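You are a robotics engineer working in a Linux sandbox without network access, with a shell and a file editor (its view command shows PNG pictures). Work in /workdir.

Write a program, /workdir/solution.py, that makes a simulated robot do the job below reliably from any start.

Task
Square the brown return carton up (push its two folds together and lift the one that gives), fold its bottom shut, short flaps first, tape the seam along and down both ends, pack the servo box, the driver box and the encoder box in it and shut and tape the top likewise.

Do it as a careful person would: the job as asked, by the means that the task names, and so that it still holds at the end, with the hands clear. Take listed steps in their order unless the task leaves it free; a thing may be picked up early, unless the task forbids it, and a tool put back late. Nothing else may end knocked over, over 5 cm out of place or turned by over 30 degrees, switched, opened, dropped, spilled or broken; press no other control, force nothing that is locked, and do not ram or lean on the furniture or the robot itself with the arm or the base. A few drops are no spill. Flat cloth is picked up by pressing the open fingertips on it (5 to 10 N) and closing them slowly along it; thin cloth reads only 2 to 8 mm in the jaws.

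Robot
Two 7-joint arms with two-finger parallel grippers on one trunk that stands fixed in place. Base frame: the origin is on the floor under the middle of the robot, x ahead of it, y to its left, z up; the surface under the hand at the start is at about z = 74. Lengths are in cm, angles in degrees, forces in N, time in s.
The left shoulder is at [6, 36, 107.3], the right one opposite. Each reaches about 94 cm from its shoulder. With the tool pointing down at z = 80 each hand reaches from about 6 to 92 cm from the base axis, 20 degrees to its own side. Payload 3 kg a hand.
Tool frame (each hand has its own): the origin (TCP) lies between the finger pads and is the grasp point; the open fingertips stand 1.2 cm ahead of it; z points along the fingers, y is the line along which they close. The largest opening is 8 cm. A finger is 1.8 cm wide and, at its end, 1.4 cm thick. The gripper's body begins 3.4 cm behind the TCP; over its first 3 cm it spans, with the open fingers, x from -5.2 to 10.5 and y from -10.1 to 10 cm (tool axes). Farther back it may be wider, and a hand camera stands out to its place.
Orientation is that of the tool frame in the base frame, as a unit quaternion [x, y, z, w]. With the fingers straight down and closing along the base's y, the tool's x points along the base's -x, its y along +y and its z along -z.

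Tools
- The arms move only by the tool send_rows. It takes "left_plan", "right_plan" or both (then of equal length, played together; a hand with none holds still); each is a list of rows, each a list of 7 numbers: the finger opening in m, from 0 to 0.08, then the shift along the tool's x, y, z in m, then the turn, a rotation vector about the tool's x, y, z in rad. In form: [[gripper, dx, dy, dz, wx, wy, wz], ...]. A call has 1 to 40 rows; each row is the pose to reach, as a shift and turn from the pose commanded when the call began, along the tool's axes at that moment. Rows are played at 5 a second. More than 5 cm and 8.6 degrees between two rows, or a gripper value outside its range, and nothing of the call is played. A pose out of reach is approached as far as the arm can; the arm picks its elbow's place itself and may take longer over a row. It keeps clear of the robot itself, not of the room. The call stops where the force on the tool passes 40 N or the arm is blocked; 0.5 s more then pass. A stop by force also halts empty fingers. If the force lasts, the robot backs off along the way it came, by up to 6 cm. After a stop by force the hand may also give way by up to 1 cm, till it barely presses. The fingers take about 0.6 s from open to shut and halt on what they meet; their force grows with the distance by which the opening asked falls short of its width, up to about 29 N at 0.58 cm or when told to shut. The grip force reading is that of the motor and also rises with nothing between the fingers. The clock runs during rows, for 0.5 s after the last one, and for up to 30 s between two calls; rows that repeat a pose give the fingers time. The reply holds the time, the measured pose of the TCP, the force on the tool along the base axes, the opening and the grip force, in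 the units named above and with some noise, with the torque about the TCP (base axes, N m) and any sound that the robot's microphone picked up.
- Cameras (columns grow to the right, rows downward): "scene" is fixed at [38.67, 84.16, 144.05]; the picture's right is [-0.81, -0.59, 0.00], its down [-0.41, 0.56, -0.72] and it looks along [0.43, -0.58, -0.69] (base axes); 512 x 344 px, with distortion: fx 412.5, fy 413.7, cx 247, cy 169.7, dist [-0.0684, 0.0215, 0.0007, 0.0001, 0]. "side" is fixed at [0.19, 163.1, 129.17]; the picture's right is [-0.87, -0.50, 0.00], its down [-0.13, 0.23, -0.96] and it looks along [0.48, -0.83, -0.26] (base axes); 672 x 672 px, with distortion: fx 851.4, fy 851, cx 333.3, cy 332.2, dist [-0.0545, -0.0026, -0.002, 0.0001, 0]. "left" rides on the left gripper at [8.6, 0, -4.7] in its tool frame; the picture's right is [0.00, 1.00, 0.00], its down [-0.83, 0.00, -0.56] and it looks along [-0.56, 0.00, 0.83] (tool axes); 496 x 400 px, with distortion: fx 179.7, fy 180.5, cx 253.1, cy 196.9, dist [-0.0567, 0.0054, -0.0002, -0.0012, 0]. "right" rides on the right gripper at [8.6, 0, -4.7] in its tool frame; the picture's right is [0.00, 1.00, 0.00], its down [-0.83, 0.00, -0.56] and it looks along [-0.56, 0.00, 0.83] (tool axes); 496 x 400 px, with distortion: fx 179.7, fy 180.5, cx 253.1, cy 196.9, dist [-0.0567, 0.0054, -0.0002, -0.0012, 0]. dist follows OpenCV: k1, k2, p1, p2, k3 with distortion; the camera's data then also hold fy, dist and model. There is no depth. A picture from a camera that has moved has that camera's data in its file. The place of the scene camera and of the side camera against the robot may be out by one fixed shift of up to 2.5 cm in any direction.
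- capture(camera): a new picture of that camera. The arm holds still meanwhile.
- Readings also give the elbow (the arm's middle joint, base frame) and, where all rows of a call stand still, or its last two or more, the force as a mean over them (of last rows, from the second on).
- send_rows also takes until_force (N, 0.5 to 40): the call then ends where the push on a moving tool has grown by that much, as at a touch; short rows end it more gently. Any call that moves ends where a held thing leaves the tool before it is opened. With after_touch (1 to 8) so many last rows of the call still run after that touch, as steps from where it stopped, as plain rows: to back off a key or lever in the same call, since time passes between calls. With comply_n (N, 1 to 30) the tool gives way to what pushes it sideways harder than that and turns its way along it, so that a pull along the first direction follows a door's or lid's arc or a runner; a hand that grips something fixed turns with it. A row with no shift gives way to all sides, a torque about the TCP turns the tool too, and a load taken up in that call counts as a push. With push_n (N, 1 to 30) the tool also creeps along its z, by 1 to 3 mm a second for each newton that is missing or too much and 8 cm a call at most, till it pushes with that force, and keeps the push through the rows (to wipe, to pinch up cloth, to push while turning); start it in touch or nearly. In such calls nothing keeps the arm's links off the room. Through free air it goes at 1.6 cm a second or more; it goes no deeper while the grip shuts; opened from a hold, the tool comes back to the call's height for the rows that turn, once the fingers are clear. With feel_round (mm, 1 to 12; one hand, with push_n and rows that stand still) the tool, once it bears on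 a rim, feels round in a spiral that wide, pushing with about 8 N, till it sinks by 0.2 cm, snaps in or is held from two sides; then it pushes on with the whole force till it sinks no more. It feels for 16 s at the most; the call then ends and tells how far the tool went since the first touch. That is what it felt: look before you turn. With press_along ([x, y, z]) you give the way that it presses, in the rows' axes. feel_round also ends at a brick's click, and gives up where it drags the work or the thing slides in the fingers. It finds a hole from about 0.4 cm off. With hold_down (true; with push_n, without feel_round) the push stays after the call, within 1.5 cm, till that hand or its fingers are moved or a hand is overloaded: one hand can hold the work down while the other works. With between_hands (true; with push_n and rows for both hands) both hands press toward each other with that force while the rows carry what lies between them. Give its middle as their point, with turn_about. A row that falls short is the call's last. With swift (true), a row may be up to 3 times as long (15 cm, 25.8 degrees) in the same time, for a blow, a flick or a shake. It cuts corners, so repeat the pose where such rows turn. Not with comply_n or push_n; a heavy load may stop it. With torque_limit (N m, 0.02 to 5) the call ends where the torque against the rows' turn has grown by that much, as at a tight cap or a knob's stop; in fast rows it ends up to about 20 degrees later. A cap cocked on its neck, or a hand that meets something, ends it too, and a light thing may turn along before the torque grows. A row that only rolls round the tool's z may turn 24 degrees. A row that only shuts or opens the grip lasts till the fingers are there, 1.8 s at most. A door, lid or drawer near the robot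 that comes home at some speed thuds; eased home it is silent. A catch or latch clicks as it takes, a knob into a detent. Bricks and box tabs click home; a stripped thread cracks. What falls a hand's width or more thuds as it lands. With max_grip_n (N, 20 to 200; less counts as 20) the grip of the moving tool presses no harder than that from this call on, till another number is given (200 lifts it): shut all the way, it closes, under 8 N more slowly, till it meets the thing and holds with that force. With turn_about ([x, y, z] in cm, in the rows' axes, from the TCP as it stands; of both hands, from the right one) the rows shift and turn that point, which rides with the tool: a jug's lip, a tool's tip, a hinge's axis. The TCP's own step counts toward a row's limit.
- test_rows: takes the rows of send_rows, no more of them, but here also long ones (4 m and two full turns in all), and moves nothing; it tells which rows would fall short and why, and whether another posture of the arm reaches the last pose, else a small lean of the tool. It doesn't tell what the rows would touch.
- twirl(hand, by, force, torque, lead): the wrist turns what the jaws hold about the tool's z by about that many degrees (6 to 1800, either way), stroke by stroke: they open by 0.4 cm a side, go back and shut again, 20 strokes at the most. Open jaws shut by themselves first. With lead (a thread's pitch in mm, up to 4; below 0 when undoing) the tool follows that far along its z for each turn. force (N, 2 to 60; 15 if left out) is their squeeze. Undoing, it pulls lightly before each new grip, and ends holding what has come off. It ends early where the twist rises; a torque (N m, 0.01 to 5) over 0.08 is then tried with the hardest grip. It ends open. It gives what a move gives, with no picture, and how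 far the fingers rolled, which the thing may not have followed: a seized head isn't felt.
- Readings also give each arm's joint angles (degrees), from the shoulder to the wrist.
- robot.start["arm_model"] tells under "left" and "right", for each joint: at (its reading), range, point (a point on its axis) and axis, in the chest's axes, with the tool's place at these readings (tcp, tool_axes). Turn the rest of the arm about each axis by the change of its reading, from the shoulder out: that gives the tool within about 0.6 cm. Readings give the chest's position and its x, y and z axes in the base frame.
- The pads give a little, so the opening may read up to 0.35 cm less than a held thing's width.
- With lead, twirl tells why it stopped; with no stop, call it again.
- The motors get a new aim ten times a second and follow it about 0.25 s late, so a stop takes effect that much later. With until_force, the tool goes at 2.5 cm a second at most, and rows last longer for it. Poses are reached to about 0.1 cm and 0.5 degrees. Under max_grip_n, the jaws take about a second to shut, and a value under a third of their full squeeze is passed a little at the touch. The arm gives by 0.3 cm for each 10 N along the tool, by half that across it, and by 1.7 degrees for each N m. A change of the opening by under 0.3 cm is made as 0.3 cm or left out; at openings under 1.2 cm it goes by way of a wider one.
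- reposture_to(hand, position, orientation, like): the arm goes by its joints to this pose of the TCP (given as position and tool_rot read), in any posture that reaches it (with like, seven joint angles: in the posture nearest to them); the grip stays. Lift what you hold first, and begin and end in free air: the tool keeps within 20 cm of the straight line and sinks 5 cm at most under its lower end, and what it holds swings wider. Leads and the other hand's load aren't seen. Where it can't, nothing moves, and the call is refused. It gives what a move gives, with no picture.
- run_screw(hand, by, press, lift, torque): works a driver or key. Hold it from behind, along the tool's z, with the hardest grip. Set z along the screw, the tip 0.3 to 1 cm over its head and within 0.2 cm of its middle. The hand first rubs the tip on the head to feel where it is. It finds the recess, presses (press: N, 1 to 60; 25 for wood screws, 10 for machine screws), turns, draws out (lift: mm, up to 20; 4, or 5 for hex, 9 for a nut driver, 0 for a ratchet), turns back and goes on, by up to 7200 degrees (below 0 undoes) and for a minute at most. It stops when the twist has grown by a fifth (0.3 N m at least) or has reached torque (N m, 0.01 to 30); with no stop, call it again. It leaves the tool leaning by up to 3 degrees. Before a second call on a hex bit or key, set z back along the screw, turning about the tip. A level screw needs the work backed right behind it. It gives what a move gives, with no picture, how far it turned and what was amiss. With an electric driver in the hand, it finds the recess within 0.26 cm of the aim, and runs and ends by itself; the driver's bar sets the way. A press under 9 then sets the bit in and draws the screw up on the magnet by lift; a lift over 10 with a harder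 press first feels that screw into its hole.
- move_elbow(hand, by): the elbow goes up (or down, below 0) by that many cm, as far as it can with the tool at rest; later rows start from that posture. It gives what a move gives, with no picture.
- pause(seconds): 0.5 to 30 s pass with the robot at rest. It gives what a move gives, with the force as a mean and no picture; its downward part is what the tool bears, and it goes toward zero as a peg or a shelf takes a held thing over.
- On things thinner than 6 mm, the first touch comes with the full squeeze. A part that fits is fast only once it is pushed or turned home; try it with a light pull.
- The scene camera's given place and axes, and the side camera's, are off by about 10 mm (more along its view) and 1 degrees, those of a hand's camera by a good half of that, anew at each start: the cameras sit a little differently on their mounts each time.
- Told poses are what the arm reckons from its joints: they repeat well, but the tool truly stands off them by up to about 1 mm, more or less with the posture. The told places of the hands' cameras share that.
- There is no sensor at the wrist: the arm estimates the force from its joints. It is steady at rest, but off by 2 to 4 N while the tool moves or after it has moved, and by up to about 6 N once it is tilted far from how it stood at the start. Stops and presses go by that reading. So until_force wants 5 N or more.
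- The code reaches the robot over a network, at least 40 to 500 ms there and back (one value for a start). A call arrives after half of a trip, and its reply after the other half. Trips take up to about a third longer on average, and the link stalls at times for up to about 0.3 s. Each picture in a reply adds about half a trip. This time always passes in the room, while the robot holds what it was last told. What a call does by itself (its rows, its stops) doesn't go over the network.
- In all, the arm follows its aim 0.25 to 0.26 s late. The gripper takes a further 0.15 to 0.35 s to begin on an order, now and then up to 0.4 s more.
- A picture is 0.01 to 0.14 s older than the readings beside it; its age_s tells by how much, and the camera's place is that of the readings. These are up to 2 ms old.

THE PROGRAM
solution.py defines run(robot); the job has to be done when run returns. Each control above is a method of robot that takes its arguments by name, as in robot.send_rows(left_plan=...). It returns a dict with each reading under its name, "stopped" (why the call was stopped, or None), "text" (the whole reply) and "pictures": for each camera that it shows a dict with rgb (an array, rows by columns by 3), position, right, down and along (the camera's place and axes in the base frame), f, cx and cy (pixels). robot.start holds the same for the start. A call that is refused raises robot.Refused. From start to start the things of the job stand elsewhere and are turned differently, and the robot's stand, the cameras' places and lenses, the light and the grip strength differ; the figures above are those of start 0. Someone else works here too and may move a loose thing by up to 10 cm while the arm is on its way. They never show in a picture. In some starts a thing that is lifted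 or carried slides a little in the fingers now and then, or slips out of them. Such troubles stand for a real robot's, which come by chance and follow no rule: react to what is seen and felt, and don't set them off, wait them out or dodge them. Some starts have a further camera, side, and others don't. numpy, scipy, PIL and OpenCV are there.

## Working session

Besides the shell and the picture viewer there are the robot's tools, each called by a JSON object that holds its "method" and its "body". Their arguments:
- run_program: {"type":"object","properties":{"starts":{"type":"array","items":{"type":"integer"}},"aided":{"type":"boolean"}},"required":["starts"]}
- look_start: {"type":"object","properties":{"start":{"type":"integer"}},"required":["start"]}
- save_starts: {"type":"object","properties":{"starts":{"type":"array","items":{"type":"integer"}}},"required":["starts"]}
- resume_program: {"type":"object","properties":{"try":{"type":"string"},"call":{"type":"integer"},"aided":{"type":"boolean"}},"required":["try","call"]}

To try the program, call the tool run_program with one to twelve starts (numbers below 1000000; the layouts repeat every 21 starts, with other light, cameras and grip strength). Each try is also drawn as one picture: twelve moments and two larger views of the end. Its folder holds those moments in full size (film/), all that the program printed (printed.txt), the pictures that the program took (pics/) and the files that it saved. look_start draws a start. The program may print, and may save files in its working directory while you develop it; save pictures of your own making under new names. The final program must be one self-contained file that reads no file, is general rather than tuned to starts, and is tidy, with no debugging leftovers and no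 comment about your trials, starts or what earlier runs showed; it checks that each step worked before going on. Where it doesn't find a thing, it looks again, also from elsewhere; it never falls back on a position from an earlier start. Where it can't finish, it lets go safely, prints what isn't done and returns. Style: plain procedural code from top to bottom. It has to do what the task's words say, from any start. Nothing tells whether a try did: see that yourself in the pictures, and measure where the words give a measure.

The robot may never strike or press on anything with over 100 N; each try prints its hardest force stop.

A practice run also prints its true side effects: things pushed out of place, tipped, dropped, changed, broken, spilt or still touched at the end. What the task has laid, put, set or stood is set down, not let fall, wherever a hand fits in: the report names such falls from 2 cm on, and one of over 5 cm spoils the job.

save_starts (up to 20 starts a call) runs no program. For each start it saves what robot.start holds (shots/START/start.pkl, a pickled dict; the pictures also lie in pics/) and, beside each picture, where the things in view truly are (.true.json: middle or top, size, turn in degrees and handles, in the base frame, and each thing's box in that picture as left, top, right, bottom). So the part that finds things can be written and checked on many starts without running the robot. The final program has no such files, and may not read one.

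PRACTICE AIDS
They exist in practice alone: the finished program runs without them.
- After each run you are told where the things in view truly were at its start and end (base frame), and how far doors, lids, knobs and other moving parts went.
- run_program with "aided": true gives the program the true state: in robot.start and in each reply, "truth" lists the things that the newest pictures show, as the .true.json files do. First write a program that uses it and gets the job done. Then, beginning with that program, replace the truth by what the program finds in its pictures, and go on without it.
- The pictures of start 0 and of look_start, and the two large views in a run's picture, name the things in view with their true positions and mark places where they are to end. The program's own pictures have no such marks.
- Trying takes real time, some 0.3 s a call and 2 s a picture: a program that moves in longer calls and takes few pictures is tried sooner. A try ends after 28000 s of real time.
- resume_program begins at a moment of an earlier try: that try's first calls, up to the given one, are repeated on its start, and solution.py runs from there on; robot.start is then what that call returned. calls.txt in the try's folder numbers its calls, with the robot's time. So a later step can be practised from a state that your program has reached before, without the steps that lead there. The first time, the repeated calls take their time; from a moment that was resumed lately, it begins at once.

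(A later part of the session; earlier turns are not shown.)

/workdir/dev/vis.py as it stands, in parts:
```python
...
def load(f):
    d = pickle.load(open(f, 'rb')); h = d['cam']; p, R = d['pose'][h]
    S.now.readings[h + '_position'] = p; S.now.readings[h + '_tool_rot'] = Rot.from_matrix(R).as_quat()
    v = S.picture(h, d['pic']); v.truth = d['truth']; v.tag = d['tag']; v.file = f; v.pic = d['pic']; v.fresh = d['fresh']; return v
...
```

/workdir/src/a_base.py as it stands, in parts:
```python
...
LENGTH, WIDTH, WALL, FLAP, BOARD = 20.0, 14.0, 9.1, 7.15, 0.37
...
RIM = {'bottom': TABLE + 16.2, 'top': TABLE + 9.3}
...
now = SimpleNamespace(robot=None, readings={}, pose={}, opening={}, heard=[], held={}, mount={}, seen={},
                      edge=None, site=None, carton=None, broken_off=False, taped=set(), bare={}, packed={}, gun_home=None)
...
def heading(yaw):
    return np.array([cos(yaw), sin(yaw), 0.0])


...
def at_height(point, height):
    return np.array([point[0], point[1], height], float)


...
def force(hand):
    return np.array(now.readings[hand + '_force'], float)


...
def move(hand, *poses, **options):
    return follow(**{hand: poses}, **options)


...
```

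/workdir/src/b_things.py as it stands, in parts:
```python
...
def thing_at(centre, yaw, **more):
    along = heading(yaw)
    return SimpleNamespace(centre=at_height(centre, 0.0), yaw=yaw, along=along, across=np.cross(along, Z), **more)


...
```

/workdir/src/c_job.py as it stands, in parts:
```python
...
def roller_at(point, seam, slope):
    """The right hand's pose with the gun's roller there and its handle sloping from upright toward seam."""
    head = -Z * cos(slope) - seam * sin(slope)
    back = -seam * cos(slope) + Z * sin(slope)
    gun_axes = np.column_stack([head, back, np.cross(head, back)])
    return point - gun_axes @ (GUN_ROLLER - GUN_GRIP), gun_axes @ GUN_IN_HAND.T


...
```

```bash
cd /workdir; grep -n "" runs/067_start15/log.txt | sed -n '/#### 8 /,$p' | cut -d: -f2- | cut -c1-200 | tail -75
```

```text
299 carton_views:704 L52.4,4.5,110.4 F1,-2,-0 q124,15,-90 R66.1,-24.0,103.9 F-1,-2,-5 o2.21 | sw18.7,0.1  
301 carton_views:704 L52.4,31.6,110.3 F1,-4,0 q133,30,-136 | sw18.6,0.2  
   carton bottom [63.12 13.05] 90 sh1 s0.16 [] err [0.24 7.67] -0.0 true [90, 90, 90, 90]
303 carton_views:704 L56.5,2.1,110.4 F-0,-0,-1 q103,61,-96 |   
305 carton_views:704 L49.4,28.3,110.4 F2,-1,-1 q138,39,-136 |   
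   carton bottom [63.12  5.93] 90 sh0 s0.45 [] err [0.24 0.55] 0.0 true [90, 90, 90, 90]
307 press_flaps:1299 L63.1,13.4,97.1 F-1,-2,-1 q144,-25,-124 | sw18.0,0.2  
308 press_on:1288 L63.3,13.6,91.9 F-0,-2,9 q148,-31,-129 | C55.8,5.4,85.6_y-90_t90 bt=7 sw18.1,0.1  
309 press_on:1292 | sw18.7,0.1  
310 press_on:1292 L63.3,13.6,91.9 F-1,-1,14 q146,-32,-128 | sw18.1,0.1  
311 slide_carton:1323 L63.7,25.6,91.3 F0,-1,-2 q133,-32,-126 | C55.8,5.1,85.6_y-90_t90 bt=6 sw18.7,0.1  
312 lift_off:1304 L63.7,25.6,97.4 F0,-2,-2 q128,-25,-121 |   
313 carton_views:704 L52.5,4.6,110.3 F2,-2,-1 q140,-5,-99 | sw18.6,0.2  
315 carton_views:704 L52.4,31.5,110.3 F1,-2,-1 q134,29,-138 |   
   carton bottom [58.49 14.59] 88 sh-0 s0.16 [] err [-4.49  9.51] -2.1 true [90, 90, 90, 90]
317 carton_views:704 L56.4,2.1,110.3 F1,-1,-2 q104,60,-96 | sw18.7,0.1  
319 carton_views:704 L49.4,28.2,110.3 F2,-1,-1 q138,40,-136 | sw18.6,0.2  
   carton bottom [63.19  5.85] 90 sh-2 s0.44 [] err [0.21 0.77] 0.4 true [90, 90, 90, 90]
321 carton_views:704 L49.3,7.8,110.3 F2,-1,-2 q125,63,-108 |   
323 carton_views:704 L56.5,33.9,110.4 F2,-2,-1 q125,18,-132 |   
   carton bottom [63.19  5.36] 91 sh3 s0.51 [] err [0.21 0.29] 0.5 true [90, 90, 90, 90]
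325 press_flaps:1299 L63.2,12.8,97.1 F1,-0,0 q144,-26,-125 | sw18.7,0.1  
326 press_on:1288 L63.3,13.0,91.9 F0,0,9 q147,-32,-128 | bt=7  
327 press_on:1292 |   
328 press_on:1292 L63.3,13.0,91.9 F-0,-1,16 q147,-32,-128 | C55.9,5.1,85.6_y-90_t90 sw18.1,0.1  
329 slide_carton:1323 L63.8,25.6,91.3 F0,-2,-1 q133,-32,-126 | C55.6,4.9,85.6_y-90_t90 bt=6 sw18.6,0.2  
330 lift_off:1304 L63.8,25.6,97.3 F0,-2,-2 q128,-26,-121 |   
TROUBLE the carton would not slide to its place
331 rest:235 L58.0,46.0,106.0 F2,-2,-2 q119,4,-131 |   
332 raise_elbow:226 L58.0,46.0,106.0 F2,-1,-2 R66.1,-24.0,103.9 F-1,-1,-4 o2.21 | sw18.7,0.1  
333 back_off:1446 | sw18.6,0.2  
334 back_off:1452 R66.0,-24.0,116.0 F-2,-1,-7 o2.21 | sw18.0,0.2  
335 back_off:1453 R66.0,-24.0,104.0 F-1,-2,-4 o2.21 | bt=6 sw18.5,0.1  
336 carton_views:704 L52.5,4.4,110.3 F0,-3,-2 q7,2,33 | sw18.4,0.1  
338 carton_views:704 L52.5,31.5,110.2 F1,-2,-0 | sw18.4,0.2  
   carton bottom [58.24 15.03] 89 sh-0 s0.20 [] err [-4.54 10.16] -0.8 true [90, 90, 90, 90]
340 carton_views:704 L52.2,-6.4,110.3 F-0,0,0 q18,16,33 |   
   >> left hand out of reach, approached as far as the arm can: row 18 (row 18: the arm would meet the other arm; short by 1.8 cm and 5.0 degrees)
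342 carton_views:704 L52.2,19.0,110.4 F0,-1,-0 |   
   carton bottom [62.97  4.77] 90 sh-0 s0.61 [] err [ 0.19 -0.1 ] -0.1 true [90, 90, 90, 90]
344 carton_views:704 L52.3,-1.9,110.4 F2,-1,-1 q12,10,35 | bt=6  
346 carton_views:704 L52.5,25.2,110.4 F2,-2,-0 |   
   carton bottom [62.97  6.49] 90 sh-1 s0.30 [] err [0.19 1.62] -0.4 true [90, 90, 90, 90]
348 press_flaps:1299 L63.0,12.4,97.0 F1,-2,0 | bt=6 sw17.8,0.2  
349 press_on:1288 L63.0,12.5,91.9 F1,1,4 | sw17.8,0.1  
350 press_on:1292 L63.0,12.5,91.9 F0,-1,9 |   
351 press_on:1292 | C55.7,4.9,85.6_y-90_t90 sw17.9,0.1  
352 press_on:1292 L63.1,12.5,91.9 F0,-1,14 | bt=7 sw18.6,0.1  
353 slide_carton:1323 L63.7,25.7,91.1 F1,-1,-1 R66.0,-24.0,104.0 F2,-0,-4 o2.21 | C55.7,4.7,85.6_y-90_t90 bt=6 sw18.4,0.2  
354 lift_off:1304 L63.7,25.7,97.2 F-1,-2,-0 |   
355 carton_views:704 L52.6,4.4,110.3 F1,-1,0 |   
357 carton_views:704 L52.4,31.6,110.4 F1,-2,-1 q28,-24,-24 R66.0,-24.0,104.0 F-1,-1,-3 o2.21 |   
   carton bottom [58.23 14.3 ] 90 sh-0 s0.18 [] err [-4.65  9.62] -0.4 true [90, 90, 90, 90]
359 carton_views:704 L56.4,2.0,110.2 F-0,-1,-1 |   
361 carton_views:704 L49.2,28.3,110.3 F0,-1,-0 q29,-30,-20 |   
   carton bottom [63.11  5.92] 91 sh-3 s0.32 [] err [0.23 1.24] 0.6 true [90, 90, 90, 90]
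363 carton_views:704 L49.4,7.8,110.4 F1,-2,0 | sw18.4,0.1  
365 carton_views:704 L56.4,33.9,110.2 F0,-3,-1 q24,-14,-25 | sw18.4,0.2  
   carton bottom [63.11  5.63] 91 sh0 s0.35 [] err [0.23 0.95] 0.6 true [90, 90, 90, 90]
TROUBLE the carton was not found
367 rest:235 L58.0,46.0,106.0 F3,-2,-2 q13,-3,-24 |   
368 raise_elbow:226 L58.0,46.1,106.0 F2,-2,-0 R66.0,-24.0,104.0 F-1,-2,-3 o2.21 |   
369 back_off:1446 |   
370 back_off:1452 R66.0,-24.0,116.1 F1,0,-4 o2.21 | sw18.4,0.1  
371 back_off:1453 R66.0,-24.0,104.0 F1,-2,-2 o2.21 | bt=6 sw18.5,0.2  
372 carton_views:704 L52.5,4.4,110.4 F0,-1,-3 q13,1,26 |   
374 carton_views:704 L52.5,31.6,110.3 F1,-2,-2 |   
   carton bottom [58.28 14.91] 89 sh1 s0.17 [] err [-4.6  10.23] -0.8 true [90, 90, 90, 90]
376 carton_views:704 L52.1,-6.4,110.2 F2,-1,0 q24,15,26 R66.0,-24.1,104.0 F-2,1,-6 o2.21 |   
   >> left hand out of reach, approached as far as the arm can: row 18 (row 18: the arm would meet the other arm; short by 2.4 cm and 6.0 degrees)
TROUBLE the left hand fell short of its place
377 rest:235 L58.0,46.0,105.9 F0,-2,0 |   
378 back_off:1446 |   
379 back_off:1452 R65.9,-24.0,116.0 F1,-1,-6 o2.21 | sw19.1,0.2  
380 back_off:1453 R65.9,-24.0,104.0 F-0,-0,-4 o2.21 | bt=6 sw18.4,0.2  
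```

```bash
cd /workdir; sed -n '/#### 8 /,$p' runs/067_start15/log.txt | cut -c1-180 | sed -n 1,75p; ls runs/067_start15 | head -5; ls runs/067_start15/film
```

```text
#### 8 folding its bottom shut t=286
128 rest:235 L58.1,46.0,106.0 F2,0,-2 q-33,-3,22 |   
129 raise_elbow:226 L58.1,45.9,106.0 F0,-2,-0 R52.6,4.7,110.3 F-2,-1,1 |   
130 look_down:622 R79.2,-10.9,96.3 F-1,-1,2 |   
132 look_down:622 R77.4,-8.9,96.1 F-0,-0,-1 |   
   found tape gun [80.62 -7.64] -0 s0.88 err [-0.08 -0.14] -0.2
134 pick_up:767 R76.3,-9.4,81.9 F-0,0,0 o4.99 |   
   pre tape gun s0.76
136 pick_up:770 R76.3,-9.4,76.9 F-0,-2,-1 o4.99 |   
137 pick_up:772 R76.3,-9.4,76.9 F-0,-2,-1 o2.21 | sw16.5,0.1  
138 take_gun:921 R76.2,-9.4,79.4 F-2,-1,-4 o2.21 | sw16.5,0.0  
139 tape_seam:1432 R66.0,-24.1,103.9 F-1,0,-5 o2.21 |   
140 press_flaps:1299 L64.5,26.0,97.1 F1,1,3 | bb=39 fb=33  
141 press_on:1288 L64.7,26.1,92.4 F0,-0,16 | C57.2,18.3,85.6_y-90_t90 bb=79 fb=81 lb=89 rb=89 sw16.5,0.1  
142 slide_carton:1323 L58.8,-0.6,92.1 F-0,1,11 q92,36,-54 | C64.8,-9.3,85.6_y-11_t90 bb=86 bt=-3 fb=85 ft=10 lb=90 lw=93 rb=90 sw17.1,0.1  
143 lift_off:1304 L58.7,-0.7,97.6 F2,-2,-1 q99,32,-63 | C65.0,-8.6,85.6_y-7_t90 bb=48 fb=48 ft=2 lb=87 lw=90 rb=87 sw17.1,0.0  
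144 carton_views:704 L73.2,10.7,109.9 F0,-2,-1 q35,38,-29 |   
146 carton_views:704 L53.7,7.2,110.0 F2,-1,-2 q66,-8,-35 |   
   carton bottom [66.13 -1.55] 173 sh-1 s0.68 [91 81 48 94] err [ 0.24 -0.08] -0.2 true [87, 87, 48, 48]
148 press_flaps:1299 L58.6,-0.7,97.2 F2,-0,-1 q72,18,-38 | sw17.1,0.1  
149 press_on:1288 L58.6,-0.8,92.3 F1,-3,12 q70,24,-35 | C65.0,-8.5,85.6_y-7_t90 bb=83 fb=81 lb=89 rb=89  
150 run_tape:1376 R77.4,-2.6,113.9 F0,0,-2 o2.21 | bb=84 fb=82 sw16.9,0.0  
151 roll:1350 R83.4,-4.6,102.2 F-1,-0,-2 o2.21 | bb=85 sw16.3,0.0  
152 roll:1350 R81.9,-4.4,102.3 F4,-2,-3 o2.21 | fb=83 sw16.5,0.1  
153 roll:1350 L58.6,-0.8,92.2 F-3,-2,13 q70,24,-35 R80.8,-4.3,105.1 F6,-0,-2 o2.27 | C64.9,-8.5,85.6_y-7_t90 sw17.7,0.1 rip 
154 roll:1350 R80.8,-4.3,108.0 F6,-0,-5 o2.27 | C64.9,-8.5,85.7_y-7_t90 sw17.1,0.1 rip 
155 roll:1350 L58.6,-0.8,92.2 F0,-3,10 q70,25,-35 R77.2,-3.3,111.2 F1,-0,-3 o2.21 | C64.9,-8.5,85.6_y-7_t90 fb=84 sw17.2,0.1  
156 roll:1350 R76.5,-3.1,111.2 F-0,-1,-4 o2.21 | bb=86 sw17.7,0.1  
157 roll:1350 L58.6,-0.8,91.9 F2,-5,5 q70,25,-35 R73.6,-2.7,110.5 F1,1,7 o2.21 | C65.0,-8.4,85.6_y-7_t90 bb=90 fb=90 lb=90 rb=90 sw17.2,0.2 rip 
158 roll:1350 R70.7,-2.4,110.5 F3,0,8 o2.21 | sw17.8,0.1 rip 
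159 run_tape:1382 L57.5,-0.5,94.6 F1,-2,-4 q74,20,-38 | sw17.9,0.1  
160 run_tape:1383 L68.4,4.6,92.5 F-0,-1,-0 | C64.9,-8.5,85.6_y-7_t90 sw17.1,0.2  
161 run_tape:1385 L68.3,4.5,91.9 F-0,0,13 | sw17.2,0.2  
162 roll:1350 R65.2,-1.6,110.5 F1,-1,7 o2.21 | sw17.4,0.1 rip rip 
163 roll:1350 R60.8,-1.0,110.5 F1,-1,8 o2.21 | sw17.7,0.1 rip 
164 roll:1350 R56.3,-0.5,110.5 F2,-0,9 o2.21 | sw17.4,0.1 rip rip 
165 roll:1350 R35.8,1.1,94.5 F-1,1,-3 o2.21 q8,3,32 | C65.0,-8.5,85.6_y-7_t90 sw16.9,0.1  
166 run_tape:1388 L67.8,-0.6,92.5 F0,1,-1 | C65.0,-8.4,85.6_y-7_t90  
167 press_on:1288 L67.8,-0.7,91.9 F-1,-2,12 | C65.0,-8.5,85.6_y-7_t90 sw16.9,0.2  
168 roll:1350 R36.2,1.1,94.4 F-1,-1,-4 o2.21 q8,4,32 | sw17.5,0.1  
169 roll:1350 L68.1,-0.5,91.9 F7,-1,10 R36.7,1.0,90.4 F-7,1,0 o2.21 q8,15,28 | C66.1,-8.2,85.6_y-4_t90 sw17.4,0.1 rip rip 
170 roll:1350 R36.7,1.0,87.4 F-10,1,-2 o2.21 q8,23,26 | sw16.8,0.1  
171 roll:1350 R41.8,0.6,109.9 F-1,-0,-1 o2.21 q12,-21,26 | C66.0,-8.2,85.6_y-4_t90 sw17.6,0.1 snap 
172 lift_off:1304 L67.7,-0.5,97.2 F1,0,-2 | C65.9,-8.2,85.6_y-4_t90 sw17.7,0.1  
173 rest:235 L58.2,46.0,105.9 F0,-3,-1 | sw17.0,0.1  
174 roll:1350 R57.3,-0.5,114.6 F0,-2,-2 o2.21 | sw17.4,0.1  
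175 run_tape:1395 R65.9,-24.1,104.0 F0,-1,-5 o2.21 | sw17.3,0.2  
176 carton_views:704 L73.3,11.2,109.8 F3,-1,-1 | sw17.8,0.1  
178 carton_views:704 L53.8,7.7,110.0 F2,-1,-3 |   
   carton bottom [66.64 -1.07] 176 sh-2 s0.66 [] err [ 0.23 -0.03] -0.2 true [90, 90, 90, 90]
180 press_flaps:1299 L59.0,-0.5,97.1 F2,-2,-2 | sw18.0,0.1  
181 press_on:1288 L59.0,-0.5,91.9 F3,0,6 | C65.9,-8.2,85.7_y-4_t90 sw17.8,0.1  
182 press_on:1292 L59.0,-0.6,91.9 F3,0,9 | C65.9,-8.3,85.6_y-4_t90  
183 press_on:1292 |   
184 press_on:1292 L59.0,-0.6,91.9 F2,1,14 | sw18.0,0.1  
185 slide_carton:1323 L63.6,25.6,91.2 F3,-2,-1 q-65,60,75 | C56.6,7.9,85.9_y-87_t91 bt=6 sw17.8,0.1  
186 lift_off:1304 L63.7,25.6,97.2 F2,-1,-1 q-68,57,82 | C57.0,7.5,85.6_y-86_t90  
187 carton_views:704 L52.5,4.5,110.4 F3,1,1 q-72,-3,111 |   
189 carton_views:704 L52.5,31.5,110.4 F0,-1,-2 q-97,66,116 |   
   carton bottom [59.44 16.75] 91 sh1 s0.17 [] err [-4.73  8.77] -3.3 true [90, 90, 90, 90]
191 carton_views:704 L56.3,2.0,110.3 F2,0,0 q-5,18,51 | bt=6 sw17.8,0.2  
   limit? left [-5.4, 17.5, 50.8, 97.7, -30.5, 79.6, 118.7]
193 carton_views:704 L49.4,28.3,110.3 F1,-2,-1 | sw17.8,0.1  
   carton bottom [64.35  7.95] 94 sh-1 s0.58 [] err [ 0.18 -0.03] 0.4 true [90, 90, 90, 90]
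195 press_flaps:1299 L63.7,15.5,97.2 F2,0,-2 | bt=6 sw17.8,0.2  
196 press_on:1288 L63.8,15.5,91.9 F0,0,5 | C57.0,7.6,85.7_y-86_t90  
197 press_on:1292 L63.9,15.5,91.9 F-0,-0,8 | C57.1,7.5,85.7_y-86_t90  
198 press_on:1292 |   
199 press_on:1292 L63.9,15.5,91.9 F0,-1,14 | C57.1,7.5,85.6_y-86_t90 sw17.9,0.2  
200 slide_carton:1323 L63.7,25.6,91.2 F-0,-0,-1 | C56.6,6.1,85.6_y-89_t90 sw17.8,0.1  
201 lift_off:1304 L63.7,25.6,97.2 F1,-1,-1 |   
202 carton_views:704 L52.5,4.5,110.3 F3,-0,-1 q17,1,22 |   
204 carton_views:704 L52.5,31.6,110.3 F2,-1,-0 |   
   carton bottom [58.46 16.03] 96 sh3 s0.15 [] err [-5.32  9.83] 4.7 true [90, 90, 90, 90]
206 carton_views:704 L56.4,2.1,110.2 F1,-2,-1 |   
calls.txt
film
film.png
fit_028.pkl
fit_030.pkl
00_0s.png
01_47s.png
02_78s.png
03_117s.png
04_153s.png
05_221s.png
06_274s.png
07_385s.png
08_486s.png
09_677s.png
10_796s.png
11_903s.png
```

```bash
cd /workdir; sed -n '/#### 8 /,$p' runs/067_start14/log.txt | cut -c1-180 | sed -n 5,48p; echo; sed -n '/#### 7 /,$p' runs/067_start13/log.txt | cut -c1-180 | sed -n 1,32p
```

```text
   found tape gun [85.32 -7.66] -6 s0.82 err [-0.08  0.04] -0.8
132 pick_up:767 R80.9,-9.1,82.0 F-0,-1,0 o5.00 |   
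   pre tape gun s0.89
134 pick_up:770 R80.9,-9.0,77.0 F-1,0,-0 o5.00 |   
135 pick_up:772 R80.9,-9.1,76.9 F-1,-0,1 o2.19 | sw16.7,0.0  
136 take_gun:921 R80.8,-9.1,79.3 F0,-0,-5 o2.19 | sw17.9,0.1  
137 tape_seam:1432 R66.1,-24.1,104.0 F0,0,-4 o2.19 | sw18.4,0.1  
138 press_flaps:1299 L68.7,26.5,97.2 F1,-2,2 q-29,25,34 | sw17.8,0.1  
139 press_on:1288 L68.9,26.5,92.5 F1,-1,20 q-28,30,33 | C61.0,18.8,85.6_y-90_t90 bb=73 fb=81 ft=2 lb=89 rb=89  
140 slide_carton:1323 L60.8,-0.7,92.2 F0,3,10 q84,35,-49 | C67.0,-9.6,85.3_y-10_t89 bb=80 bt=-2 ft=18 lw=92 sw18.4,0.1  
141 lift_off:1304 L60.8,-0.8,97.7 F2,0,-1 q91,30,-56 | C67.2,-8.9,85.6_y-6_t90 bb=45 fb=46 ft=5 lb=87 lw=89 rb=87  
142 carton_views:704 L75.4,10.8,109.8 F1,-1,-1 q27,43,-21 | sw18.4,0.0  
144 carton_views:704 L55.9,7.3,109.9 F2,-1,1 q60,-4,-30 |   
   carton bottom [67.94 -1.57] 174 sh1 s0.62 [ 90 114  42  47] err [-0.11  0.2 ] -0.2 true [87, 87, 45, 46]
146 press_flaps:1299 L60.4,-0.8,97.2 F3,-1,1 q69,20,-35 |   
147 press_on:1288 L60.4,-0.9,92.4 F0,-0,14 q67,26,-33 | bb=81 fb=79 lb=89 rb=89 sw18.4,0.1  
148 run_tape:1376 R79.3,-2.3,113.9 F-1,-2,-5 o2.19 | bb=82 fb=80 sw18.0,0.1  
149 roll:1350 R85.3,-4.3,102.1 F-1,-2,-4 o2.19 | sw17.7,0.1  
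150 roll:1350 R83.8,-4.2,102.2 F5,-1,-5 o2.21 | sw18.1,0.1  
151 roll:1350 R82.6,-4.1,104.9 F3,-0,-6 o2.35 |   
152 roll:1350 R83.4,-4.2,102.1 F2,-1,-4 o2.27 | sw18.6,0.2  
153 roll:1350 R82.2,-4.0,104.9 F3,-2,-6 o2.38 | sw17.8,0.3  
154 roll:1350 R83.4,-2.9,102.2 F2,-1,-4 o2.30 | fb=81 sw18.0,0.3  
155 roll:1350 R82.4,-2.9,104.9 F3,-2,-6 o2.40 | [red t_84.2,-3.3,100.2_y-5_t90]  
156 roll:1350 R83.2,-5.2,102.1 F1,-0,-5 o2.30 | sw17.5,0.4  
157 roll:1350 R82.1,-5.2,105.0 F4,-1,-6 o2.38 | C67.1,-8.9,85.6_y-6_t90 sw18.3,0.5  
158 roll:1350 R84.5,-5.4,105.1 F-1,-0,-5 o2.19 | C67.2,-8.9,85.6_y-6_t90 sw18.4,0.6  
TROUBLE the tape did not unroll
159 rest:235 L58.0,46.1,105.7 F0,-2,0 q47,-4,-57 | C67.1,-8.8,85.6_y-6_t90 bb=48 fb=46 lb=87 rb=87 sw17.8,0.6  
160 raise_elbow:226 L58.0,46.0,106.0 F1,0,-0 R84.5,-5.4,105.0 F0,-1,-5 o2.19 | sw18.4,0.6  
161 back_off:1446 |   
162 back_off:1452 R84.5,-5.4,117.0 F-0,-1,-4 o2.19 | sw17.9,0.6  
163 back_off:1453 R66.1,-24.1,103.9 F1,0,-3 o2.19 | sw19.0,0.6  
164 tape_seam:1432 |   
165 carton_views:704 L75.2,11.2,109.7 F1,1,0 |   
167 carton_views:704 L55.6,7.7,110.1 F2,0,-0 | sw19.0,0.7  
   carton bottom [68.2  -1.54] 174 sh1 s0.60 [91 88 50 47] err [0.27 0.13] -0.2 true [87, 87, 48, 46]
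   carton bottom [68.2  -1.54] 174 sh1 s0.60 [91 88 50 47] err [0.27 0.13] -0.2 true [87, 87, 48, 46]
   carton bottom [68.2  -1.54] 174 sh1 s0.60 [91 88 50 47] err [0.27 0.13] -0.2 true [87, 87, 48, 46]
169 press_flaps:1299 L60.7,-0.7,97.1 F2,-1,1 |   
170 press_on:1288 L60.7,-0.8,92.4 F0,-1,16 | C67.1,-8.9,85.6_y-7_t90 bb=80 fb=80 ft=6 lb=89 rb=89 sw19.1,0.6  
171 run_tape:1376 R79.6,-2.3,113.8 F-2,-1,-5 o2.19 | sw19.5,0.6  
172 roll:1350 R85.6,-4.3,102.2 F-2,-1,-4 o2.19 | sw19.1,0.6  
173 roll:1350 R84.0,-4.2,102.1 F4,-1,-5 o2.19 | sw19.2,0.6  

#### 7 standing it bottom up t=259
122 fold_short_flaps:1165 L68.2,35.9,93.7 F-0,-1,1 q-26,24,23 R68.3,-0.6,93.6 F1,-0,0 |   
123 fold_short_flaps:1166 L68.3,30.5,88.1 F-2,-5,1 R68.2,4.7,88.0 F-0,6,1 | C60.9,18.0,85.6_y-91_t90 lb=152 rb=160  
124 fold_short_flaps:1167 L68.3,30.0,92.3 F-0,-0,0 q-20,25,24 R68.2,5.3,92.2 F0,0,-2 | lb=81 lw=89 rb=85  
125 fold_short_flaps:1168 L68.2,30.1,100.2 F-1,0,-1 q-21,18,24 R68.2,5.3,100.1 F0,1,-1 |   
126 carton_views:700 L57.3,31.3,110.4 F-1,-1,1 q-26,-14,26 R57.3,4.2,110.3 F0,-0,-1 q18,9,20 |   
   carton bottom [68.27 17.69] 89 sh1 s0.57 [ 84 116   3  -3] err [ 0.19 -0.02] 0.5 true [81, 85, 0, 0]
129 fold_long_flaps_together:1182 L78.4,17.5,96.6 F-1,1,-1 q-4,52,32 R57.6,17.8,95.8 F0,-2,2 |   
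130 fold_long_flaps_together:1183 L74.1,17.7,96.2 F24,0,14 q-8,46,34 R61.4,18.5,94.7 F-26,-2,11 | C61.3,17.8,85.6_y-90_t90 bb=30 bt=2 fb=22 lb=83  
131 fold_long_flaps_together:1184 L72.5,17.5,92.5 F2,1,7 q-5,54,32 R63.1,18.1,93.3 F-3,-1,22 | C62.2,17.4,85.6_y-90_t90 bb=80 bt=7 fb=42 ft=-4 lb=89 lw=90 rb=89  
132 fold_long_flaps_together:1185 L74.1,17.5,95.9 F-1,1,0 q-10,45,36 R62.0,17.7,95.0 F2,-0,0 | C62.8,17.3,85.6_y-91_t90 bb=44 fb=19 lb=86 rb=86  
133 fold_long_flaps_together:1186 L74.1,17.6,101.9 F-1,2,-1 q-10,42,36 R62.0,17.8,100.9 F1,0,0 | bb=40 lb=85  
134 carton_views:700 L57.4,31.2,110.3 F-0,0,0 q-26,-14,26 R57.2,4.2,110.4 F1,-0,0 q17,9,22 |   
   carton bottom [69.99 17.14] 89 sh1 s0.61 [89 82 42 16] err [ 0.02 -0.  ] 0.5 true [85, 86, 40, 19]
TROUBLE the long flaps did not stay in
137 rest:235 L58.0,46.0,105.9 F-1,1,-0 q-36,-3,25 |   
138 raise_elbow:226 L58.0,45.9,106.0 F-1,2,-0 R57.2,4.3,110.4 F1,-2,1 q17,9,22 |   
139 rest:235 R56.0,-18.1,106.1 F-1,0,0 |   
140 fold_long_flaps_together:1182 L80.1,17.1,96.5 F-2,0,-0 q0,56,28 R59.1,17.3,95.8 F1,-0,-0 |   
141 fold_long_flaps_together:1183 L75.0,17.2,94.9 F-1,1,2 q-4,49,30 R64.3,17.3,94.3 F-2,-2,4 | C63.8,17.3,85.6_y-90_t90 bb=52 fb=28 lb=87 rb=87  
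142 fold_long_flaps_together:1184 L74.3,17.1,92.3 F3,3,8 q0,60,29 R64.7,17.3,93.1 F-6,-4,19 | C64.2,17.3,85.6_y-90_t90 bb=84 bt=4 fb=38 ft=-2 lb=89 rb=89  
143 fold_long_flaps_together:1185 L75.9,17.1,95.8 F-2,0,-1 q-4,47,30 R63.5,17.3,94.9 F1,-0,-0 | C64.6,17.2,85.6_y-90_t90 bb=45 fb=19 lb=85 lw=89 rb=87  
144 fold_long_flaps_together:1186 L75.8,17.1,101.8 F-1,0,0 q-4,45,30 R63.5,17.2,100.9 F0,-1,1 | bb=44  
145 carton_views:700 L59.1,30.8,110.3 F-0,-0,0 q-19,-10,20 R58.9,3.7,110.3 F2,-0,0 q3,12,36 |   
   carton bottom [71.72 17.12] 89 sh-1 s0.60 [ 87 103  46  17] err [-0.06  0.06] -0.6 true [85, 87, 44, 19]
   carton bottom [71.72 17.13] 89 sh-1 s0.57 [89 98 78 17] err [-0.06  0.06] -0.8 true [85, 87, 44, 19]
   carton bottom [71.72 17.12] 89 sh-1 s0.60 [ 87 103  46  17] err [-0.06  0.06] -0.6 true [85, 87, 44, 19]
TROUBLE the long flaps did not stay in
148 rest:235 L58.1,46.0,105.9 F-0,0,-0 |   
149 rest:235 R56.0,-18.0,106.0 F1,0,1 q-6,-2,25 |   
150 raise_elbow:226 L58.1,46.0,105.9 F-1,1,-0 R56.1,-18.0,106.0 F-1,-1,-1 |   
151 fold_long_flaps_together:1182 L81.8,17.0,96.4 F-2,-0,0 q7,67,23 R61.0,17.3,95.8 F1,-1,0 |   
```

```bash
cd /workdir; cat dev/gx; cat dev/ed.py; sed -n 145,152p runs/067_start14/calls.txt | cut -c1-200; ls runs/067_start14 | grep -i tape | head; cat dev/lk.py | head -30
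```

```text
#!/bin/sh
# gx STEP RUN file.py : resume state before STEP of RUN and run experiment(robot) from file
/workdir/dev/go $1 $1 $2 >/tmp/gx.txt; cat /tmp/gx.txt
cat $3 >> /workdir/solution.py
cat >> /workdir/solution.py <<'EOT'
def steps(): return [('experiment', experiment)] * 20
EOT
class F:
    def __init__(s, name): s.p = '/workdir/' + name; s.s = open(s.p).read()
    def rep(s, a, b):
        assert s.s.count(a) == 1, (s.s.count(a), a); s.s = s.s.replace(a, b); return s
    def span(s, a, b, new):
        i = s.s.index(a); j = s.s.index(b, i + 1) if b else len(s.s); s.s = s.s[:i] + new + s.s[j:]; return s
    def save(s): open(s.p, 'w').write(s.s)
145 334.4 s capture
146 340.6 s send_rows
147 343.2 s send_rows
148 349.3 s send_rows
149 353.0 s send_rows
150 354.3 s send_rows
151 356.5 s send_rows
152 358.0 s send_rows
look_018_tape_right.pkl
look_019_tape_right.pkl
look_021_tape_right.pkl
look_022_tape_right.pkl
look_037_tape_right.pkl
look_038_tape_right.pkl
#!/usr/bin/env python3
"""lk.py out.png scale cols look.pkl... : montage of saved looks"""
import sys, pickle, numpy as np, cv2
out, sc, cols = sys.argv[1], float(sys.argv[2]), int(sys.argv[3]); ims=[]
for f in sys.argv[4:]:
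    im=pickle.load(open(f,'rb'))['pic']['rgb']; im=cv2.resize(im,None,fx=sc,fy=sc,interpolation=cv2.INTER_AREA if sc<1 else cv2.INTER_CUBIC).copy()
    cv2.putText(im,f.split('/')[-2][:3]+f.split('look')[-1][:-4],(2,12),0,.45,(255,255,0)); ims.append(im)
while len(ims)%cols: ims.append(ims[0]*0)
cv2.imwrite(out,np.vstack([np.hstack(ims[i:i+cols]) for i in range(0,len(ims),cols)])[...,::-1])
```

```bash
cd /workdir; python3 dev/lk.py view/g.png 1.6 2 runs/067_start14/look_018_tape_right.pkl runs/067_start14/look_019_tape_right.pkl; sed -n 120,132p runs/067_start14/calls.txt; grep -n "####" runs/067_start14/log.txt | tail -2; python3 - <<'E'
import pickle
print(pickle.load(open('/workdir/runs/067_start14/state_08.pkl','rb'))[0])
E
```

```text
120 272.2 s send_rows
121 274.7 s send_rows
122 277.8 s send_rows
123 278.8 s send_rows
124 283.9 s send_rows
125 284.1 s capture
126 284.4 s capture
127 290.8 s send_rows
128 293.9 s send_rows
129 294.2 s capture
130 297.2 s send_rows
131 297.4 s capture
132 301.2 s send_rows
97:#### 7 standing it bottom up t=236
111:#### 8 folding its bottom shut t=284
126
```

View /workdir/view/g.png

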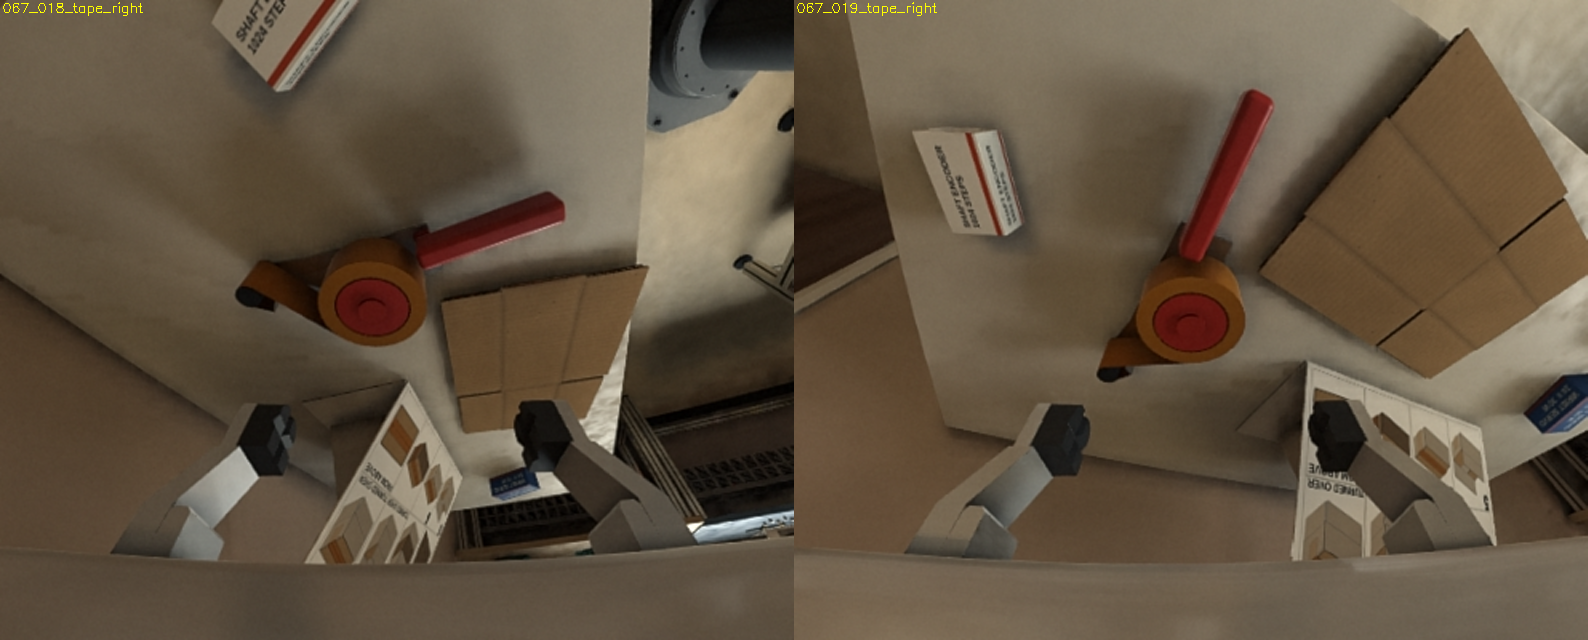

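```bash
cd /workdir; cat > /tmp/e1.py <<'E'
def experiment():
    now.opening['right'] = 0.0
    carton = thing_at([68.05, -1.77], 174.0)
    top, wall = RIM['bottom'] + BOARD / 2, LENGTH / 2 + BOARD + 1.1
    def pose(x, z, slope):
        return roller_at(at_height(carton.centre + x * carton.along, top + z), heading(164), slope)
    def rep(tag):
        r = now.readings
        print(tag, 'F', np.round(force('right'), 1), 'M', np.round(r['right_moment'], 2), 'o', r['right_opening'], 'g', r['right_grasp_force'], now.heard); now.heard.clear()
    move('right', pose(-wall - 3, 5, 20), step=3, turn=6)
    for slope in (18,):
        move('right', pose(-wall - 2, 0, slope), pose(-wall - 1.2, -6.3, slope), step=1.5); rep('free %d' % slope)
        for d in (0.0, 0.4, 0.8, 1.2, 1.6):
            move('right', pose(-wall + d, -6.3, slope), step=0.7); rep('d%.1f' % d)
        for z in (-5.5, -4.5, -3.5, -2, -0.6):
            move('right', pose(-wall + 1.6, z, slope), step=0.7); rep('z%.1f' % z)
        move('right', pose(-wall - 1.2, -0.6, slope), step=0.7); rep('off')
E
dev/gx 8 067_start14 /tmp/e1.py
```

```text
resume at call 126
```

{"method": "resume_program", "body": {"try": "067_start14", "call": 147, "aided": true}}

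```text
start 14: the program ran to its end; ended at 364 s after 13 calls; force stops 0; side effects: pk carton back bottom is still touched; pk carton front bottom is still touched; pk gun is still touched; picture: runs/068_start14/film.png
truly, at the start (base frame, cm): brown return carton middle [74.4, 26.5, 74.2], turned -102.0 degrees; servo box middle [82.9, 61.6, 76.1], turned 24.0 degrees; brown return carton inside top [70.5, 27.3, 81.3], turned -102.0 degrees; driver box middle [77.1, 45.1, 75.5], turned 27.0 degrees; encoder box middle [81.8, -26.1, 75.7], turned -163.0 degrees; brown return carton right bottom flap middle [63.4, 11.4, 74.4], turned to -0.0 degrees (shut 90.0, open 0.0); brown return carton back bottom flap middle [63.6, 14.4, 75.1], turned to 0.0 degrees (shut 90.0, open 0.0); brown return carton back wall middle [71.6, 12.8, 75.1], turned to 178.0 degrees (shut 90.0, open 0.0); brown return carton left bottom flap middle [67.4, 31.0, 74.8], turned to 0.0 degrees (shut 90.0, open 0.0); brown return carton front bottom flap middle [66.5, 28.1, 74.2], turned to 0.0 degrees (shut 90.0, open 0.0)
truly, at the end (base frame, cm): brown return carton middle [67.2, -8.9, 85.6], turned -6.0 degrees; servo box middle [82.9, 61.6, 76.1], turned 24.0 degrees; brown return carton inside top [68.0, -1.8, 89.6], turned -6.0 degrees; driver box middle [67.2, 58.0, 75.5], turned 0.0 degrees; encoder box middle [81.8, -26.1, 75.7], turned -163.0 degrees; brown return carton left bottom flap middle [61.5, -1.1, 89.9], turned to 89.1 degrees (shut 90.0, open 0.0); brown return carton left wall middle [57.9, -0.6, 85.6], turned to 89.4 degrees (shut 90.0, open 0.0); red tape gun middle [81.2, -3.2, 104.6], turned -15.0 degrees; brown return carton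 front bottom flap middle [67.6, -5.4, 90.8], turned to 80.8 degrees (shut 90.0, open 0.0); brown return carton back bottom flap middle [68.5, 1.8, 90.7], turned to 82.5 degrees (shut 90.0, open 0.0); brown return carton back wall middle [68.9, 5.4, 85.6], turned to 90.6 degrees (shut 90.0, open 0.0); brown return carton right bottom flap middle [74.6, -2.5, 89.9], turned to 89.2 degrees (shut 90.0, open 0.0); brown return carton left top flap middle [57.9, -0.6, 77.9], turned to 0.0 degrees (shut 90.0, open 0.0); brown return carton front top flap middle [67.2, -8.6, 77.5], turned to 5.3 degrees (shut 90.0, open 0.0); brown return carton back top flap middle [68.9, 5.4, 77.5], turned to 0.2 degrees (shut 90.0, open 0.0); brown return carton right wall middle [78.2, -2.9, 85.6], turned to 89.4 degrees (shut 90.0, open 0.0)
truly, parts that move: brown return carton right bottom flap turns from 90 (shut) to 0 (open) degrees: -0 at the start, -0 to 154.4 on the way, 89.2 at the end; brown return carton back bottom flap turns from 90 (shut) to 0 (open) degrees: 0 at the start, 0 to 82.5 on the way, 82.5 at the end; brown return carton back wall turns from 90 (shut) to 0 (open) degrees: 178 at the start, 45 to 178 on the way, 90.6 at the end; brown return carton left bottom flap turns from 90 (shut) to 0 (open) degrees: 0 at the start, 0 to 162 on the way, 89.1 at the end; brown return carton front bottom flap turns from 90 (shut) to 0 (open) degrees: 0 at the start, 0 to 80.8 on the way, 80.8 at the end; brown return carton left wall turns from 90 (shut) to 0 (open) degrees: 2 at the start, 2 to 135 on the way, 89.4 at the end; brown return carton left top flap turns from 90 (shut) to 0 (open) degrees: 0 at the start, 0 to 0 on the way, 0 at the end; brown return carton back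 top flap turns from 90 (shut) to 0 (open) degrees: 0 at the start, -2.3 to 2.3 on the way, 0.2 at the end
free 18 F [-0.9 -2.5 -4.7] M [-0.16  0.22  0.04] o 2.19 g 20.9 []
d0.0 F [ 0.2 -2.1 -5. ] M [-0.03  0.01  0.26] o 2.19 g 20.4 []
d0.4 F [ 2.4 -2.2 -5. ] M [-0.16 -0.29  0.19] o 2.19 g 20.5 []
d0.8 F [ 5.  -1.9 -3.8] M [ 0.06 -0.32 -0.04] o 2.21 g 21.3 []
d1.2 F [ 5.8 -1.5 -3.2] M [-0.19 -0.45 -0.13] o 2.24 g 20.3 []
d1.6 F [ 5.9 -1.5 -3.3] M [ 0.04 -0.68 -0.26] o 2.32 g 21.2 []
z-5.5 F [ 2.6 -2.5 -5.9] M [-0.17 -0.34 -0.28] o 2.32 g 20.8 []
z-4.5 F [ 2.4 -1.6 -6. ] M [-0.06 -0.42  0.06] o 2.32 g 20.6 []
z-3.5 F [ 3.5 -1.9 -6.3] M [-0.16 -0.36  0.24] o 2.32 g 20.9 ['rip']
z-2.0 F [ 2.2 -1.5 -6.2] M [-0.04 -0.34  0.14] o 2.32 g 20.9 []
z-0.6 F [ 2.9 -2.3 -5.6] M [-0.09 -0.1  -0.01] o 2.32 g 20.9 ['rip']
off F [-1.5 -1.1 -4.3] M [-0.19  0.38 -0.1 ] o 2.19 g 21.3 []
```

```bash
cd /workdir; sed -i 's/for slope in (18,):/for slope in (4, 9, 13):/; s/for d in (0.0, 0.4, 0.8, 1.2, 1.6):/for d in (0.4, 1.6):/; s/for z in (-5.5, -4.5, -3.5, -2, -0.6):/for z in (-3.5, -0.6):/' /tmp/e1.py; dev/gx 8 067_start14 /tmp/e1.py
```

```text
resume at call 126
```

{"method": "resume_program", "body": {"try": "067_start14", "call": 147}}

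```text
start 14: the program ran to its end; ended at 378 s after 19 calls; force stops 0; side effects: pk carton back bottom is still touched; pk carton front bottom is still touched; pk gun is still touched; picture: runs/069_start14/film.png
truly, at the start (base frame, cm): brown return carton middle [74.4, 26.5, 74.2], turned -102.0 degrees; servo box middle [82.9, 61.6, 76.1], turned 24.0 degrees; brown return carton inside top [70.5, 27.3, 81.3], turned -102.0 degrees; driver box middle [77.1, 45.1, 75.5], turned 27.0 degrees; encoder box middle [81.8, -26.1, 75.7], turned -163.0 degrees; brown return carton right bottom flap middle [63.4, 11.4, 74.4], turned to -0.0 degrees (shut 90.0, open 0.0); brown return carton back bottom flap middle [63.6, 14.4, 75.1], turned to 0.0 degrees (shut 90.0, open 0.0); brown return carton back wall middle [71.6, 12.8, 75.1], turned to 178.0 degrees (shut 90.0, open 0.0); brown return carton left bottom flap middle [67.4, 31.0, 74.8], turned to 0.0 degrees (shut 90.0, open 0.0); brown return carton front bottom flap middle [66.5, 28.1, 74.2], turned to 0.0 degrees (shut 90.0, open 0.0)
truly, at the end (base frame, cm): brown return carton middle [67.1, -8.9, 85.6], turned -7.0 degrees; servo box middle [82.9, 61.6, 76.1], turned 24.0 degrees; brown return carton inside top [68.0, -1.8, 89.6], turned -7.0 degrees; driver box middle [67.2, 58.0, 75.5], turned 0.0 degrees; encoder box middle [81.8, -26.1, 75.7], turned -163.0 degrees; brown return carton left bottom flap middle [61.4, -1.1, 89.9], turned to 89.1 degrees (shut 90.0, open 0.0); brown return carton left wall middle [57.9, -0.6, 85.6], turned to 89.5 degrees (shut 90.0, open 0.0); red tape gun middle [82.5, -3.6, 104.2], turned -15.0 degrees; brown return carton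 front bottom flap middle [67.5, -5.4, 90.8], turned to 80.8 degrees (shut 90.0, open 0.0); brown return carton back bottom flap middle [68.5, 1.8, 90.7], turned to 82.5 degrees (shut 90.0, open 0.0); brown return carton back wall middle [68.9, 5.3, 85.6], turned to 90.5 degrees (shut 90.0, open 0.0); brown return carton right bottom flap middle [74.6, -2.5, 89.9], turned to 89.2 degrees (shut 90.0, open 0.0); brown return carton left top flap middle [57.9, -0.6, 77.9], turned to 0.0 degrees (shut 90.0, open 0.0); brown return carton back top flap middle [68.9, 5.3, 77.5], turned to 0.2 degrees (shut 90.0, open 0.0); brown return carton right wall middle [78.1, -3.0, 85.6], turned to 89.5 degrees (shut 90.0, open 0.0)
truly, parts that move: brown return carton right bottom flap turns from 90 (shut) to 0 (open) degrees: -0 at the start, -0 to 89.2 on the way, 89.2 at the end; brown return carton back bottom flap turns from 90 (shut) to 0 (open) degrees: 0 at the start, 0 to 82.5 on the way, 82.5 at the end; brown return carton back wall turns from 90 (shut) to 0 (open) degrees: 178 at the start, 90.5 to 178 on the way, 90.5 at the end; brown return carton left bottom flap turns from 90 (shut) to 0 (open) degrees: 0 at the start, 0 to 89.1 on the way, 89.1 at the end; brown return carton front bottom flap turns from 90 (shut) to 0 (open) degrees: 0 at the start, 0 to 80.8 on the way, 80.8 at the end; brown return carton left wall turns from 90 (shut) to 0 (open) degrees: 89.4 at the start, 89.4 to 89.5 on the way, 89.5 at the end; brown return carton left top flap turns from 90 (shut) to 0 (open) degrees: 0 at the start, 0 to 0 on the way, 0 at the end; brown return carton front top flap turns from 90 (shut) to 0 (open) degrees: 5.3 at the start, 5.2 to 5.3 on the way, 5.3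 at the end
free 4 F [-0.7 -2.2 -4.2] M [-0.21  0.25  0.04] o 2.19 g 21.5 []
d0.4 F [ 3.3 -1.5 -5.3] M [ 0.06 -0.3   0.16] o 2.19 g 21.2 []
d1.6 F [ 4.3 -1.4 -5.7] M [-0.04 -0.47  0.03] o 2.3 g 21.1 []
z-3.5 F [ 2.4 -1.7 -5.8] M [-0.14 -0.37 -0.02] o 2.32 g 21.3 ['rip']
z-0.6 F [ 2.  -1.7 -6.9] M [-0.05 -0.44 -0.29] o 2.32 g 20.3 ['rip']
off F [-1.3 -1.4 -5. ] M [-0.19  0.29 -0.2 ] o 2.19 g 21.0 []
free 9 F [-1.6 -0.6 -4.2] M [-0.09  0.32 -0.14] o 2.19 g 21.3 ['snap']
d0.4 F [ 4.  -0.4 -5.4] M [-0.05 -0.36  0.24] o 2.19 g 21.2 []
d1.6 F [ 4.4 -0.5 -5.2] M [-0.05 -0.47  0.05] o 2.3 g 20.4 []
z-3.5 F [ 2.8 -1.  -6.4] M [-0.13 -0.54  0.13] o 2.3 g 21.1 ['rip']
z-0.6 F [ 3.1 -1.4 -6. ] M [-0.11 -0.28  0.09] o 2.3 g 21.4 ['rip']
off F [-1.7 -0.3 -5.1] M [-0.19  0.24 -0.1 ] o 2.19 g 20.8 []
free 13 F [-0.7  0.  -4. ] M [-0.27  0.36  0.06] o 2.19 g 20.4 ['snap']
d0.4 F [ 3.6 -0.2 -5.6] M [ 0.   -0.3   0.02] o 2.19 g 20.7 []
d1.6 F [ 5.  -0.9 -4.5] M [-0.14 -0.44  0.19] o 2.3 g 21.6 []
z-3.5 F [ 3.7 -1.4 -6.8] M [-0.06 -0.42  0.18] o 2.3 g 21.2 ['rip']
z-0.6 F [ 3.2 -1.6 -6.3] M [-0.13 -0.46  0.06] o 2.3 g 20.3 ['rip']
off F [-1.2 -0.7 -4. ] M [-0.29  0.54 -0.07] o 2.19 g 21.0 []
```

```bash
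cd /workdir; sed -i 's/for slope in (4, 9, 13):/for slope in (-5, -1, 4, 18, 24, 30):/; s/for d in (0.4, 1.6):/for d in (1.6,):/' /tmp/e1.py; sed -i "s/print(tag, 'F', np.round(force('right'), 1), 'M', np.round(r\['right_moment'\], 2), 'o', r\['right_opening'\], 'g', r\['right_grasp_force'\], now.heard)/print(tag, np.round(force('right'), 1), r['right_opening'], *now.heard, end=' | ')/" /tmp/e1.py; dev/gx 8 067_start14 /tmp/e1.py
```

```text
resume at call 126
```

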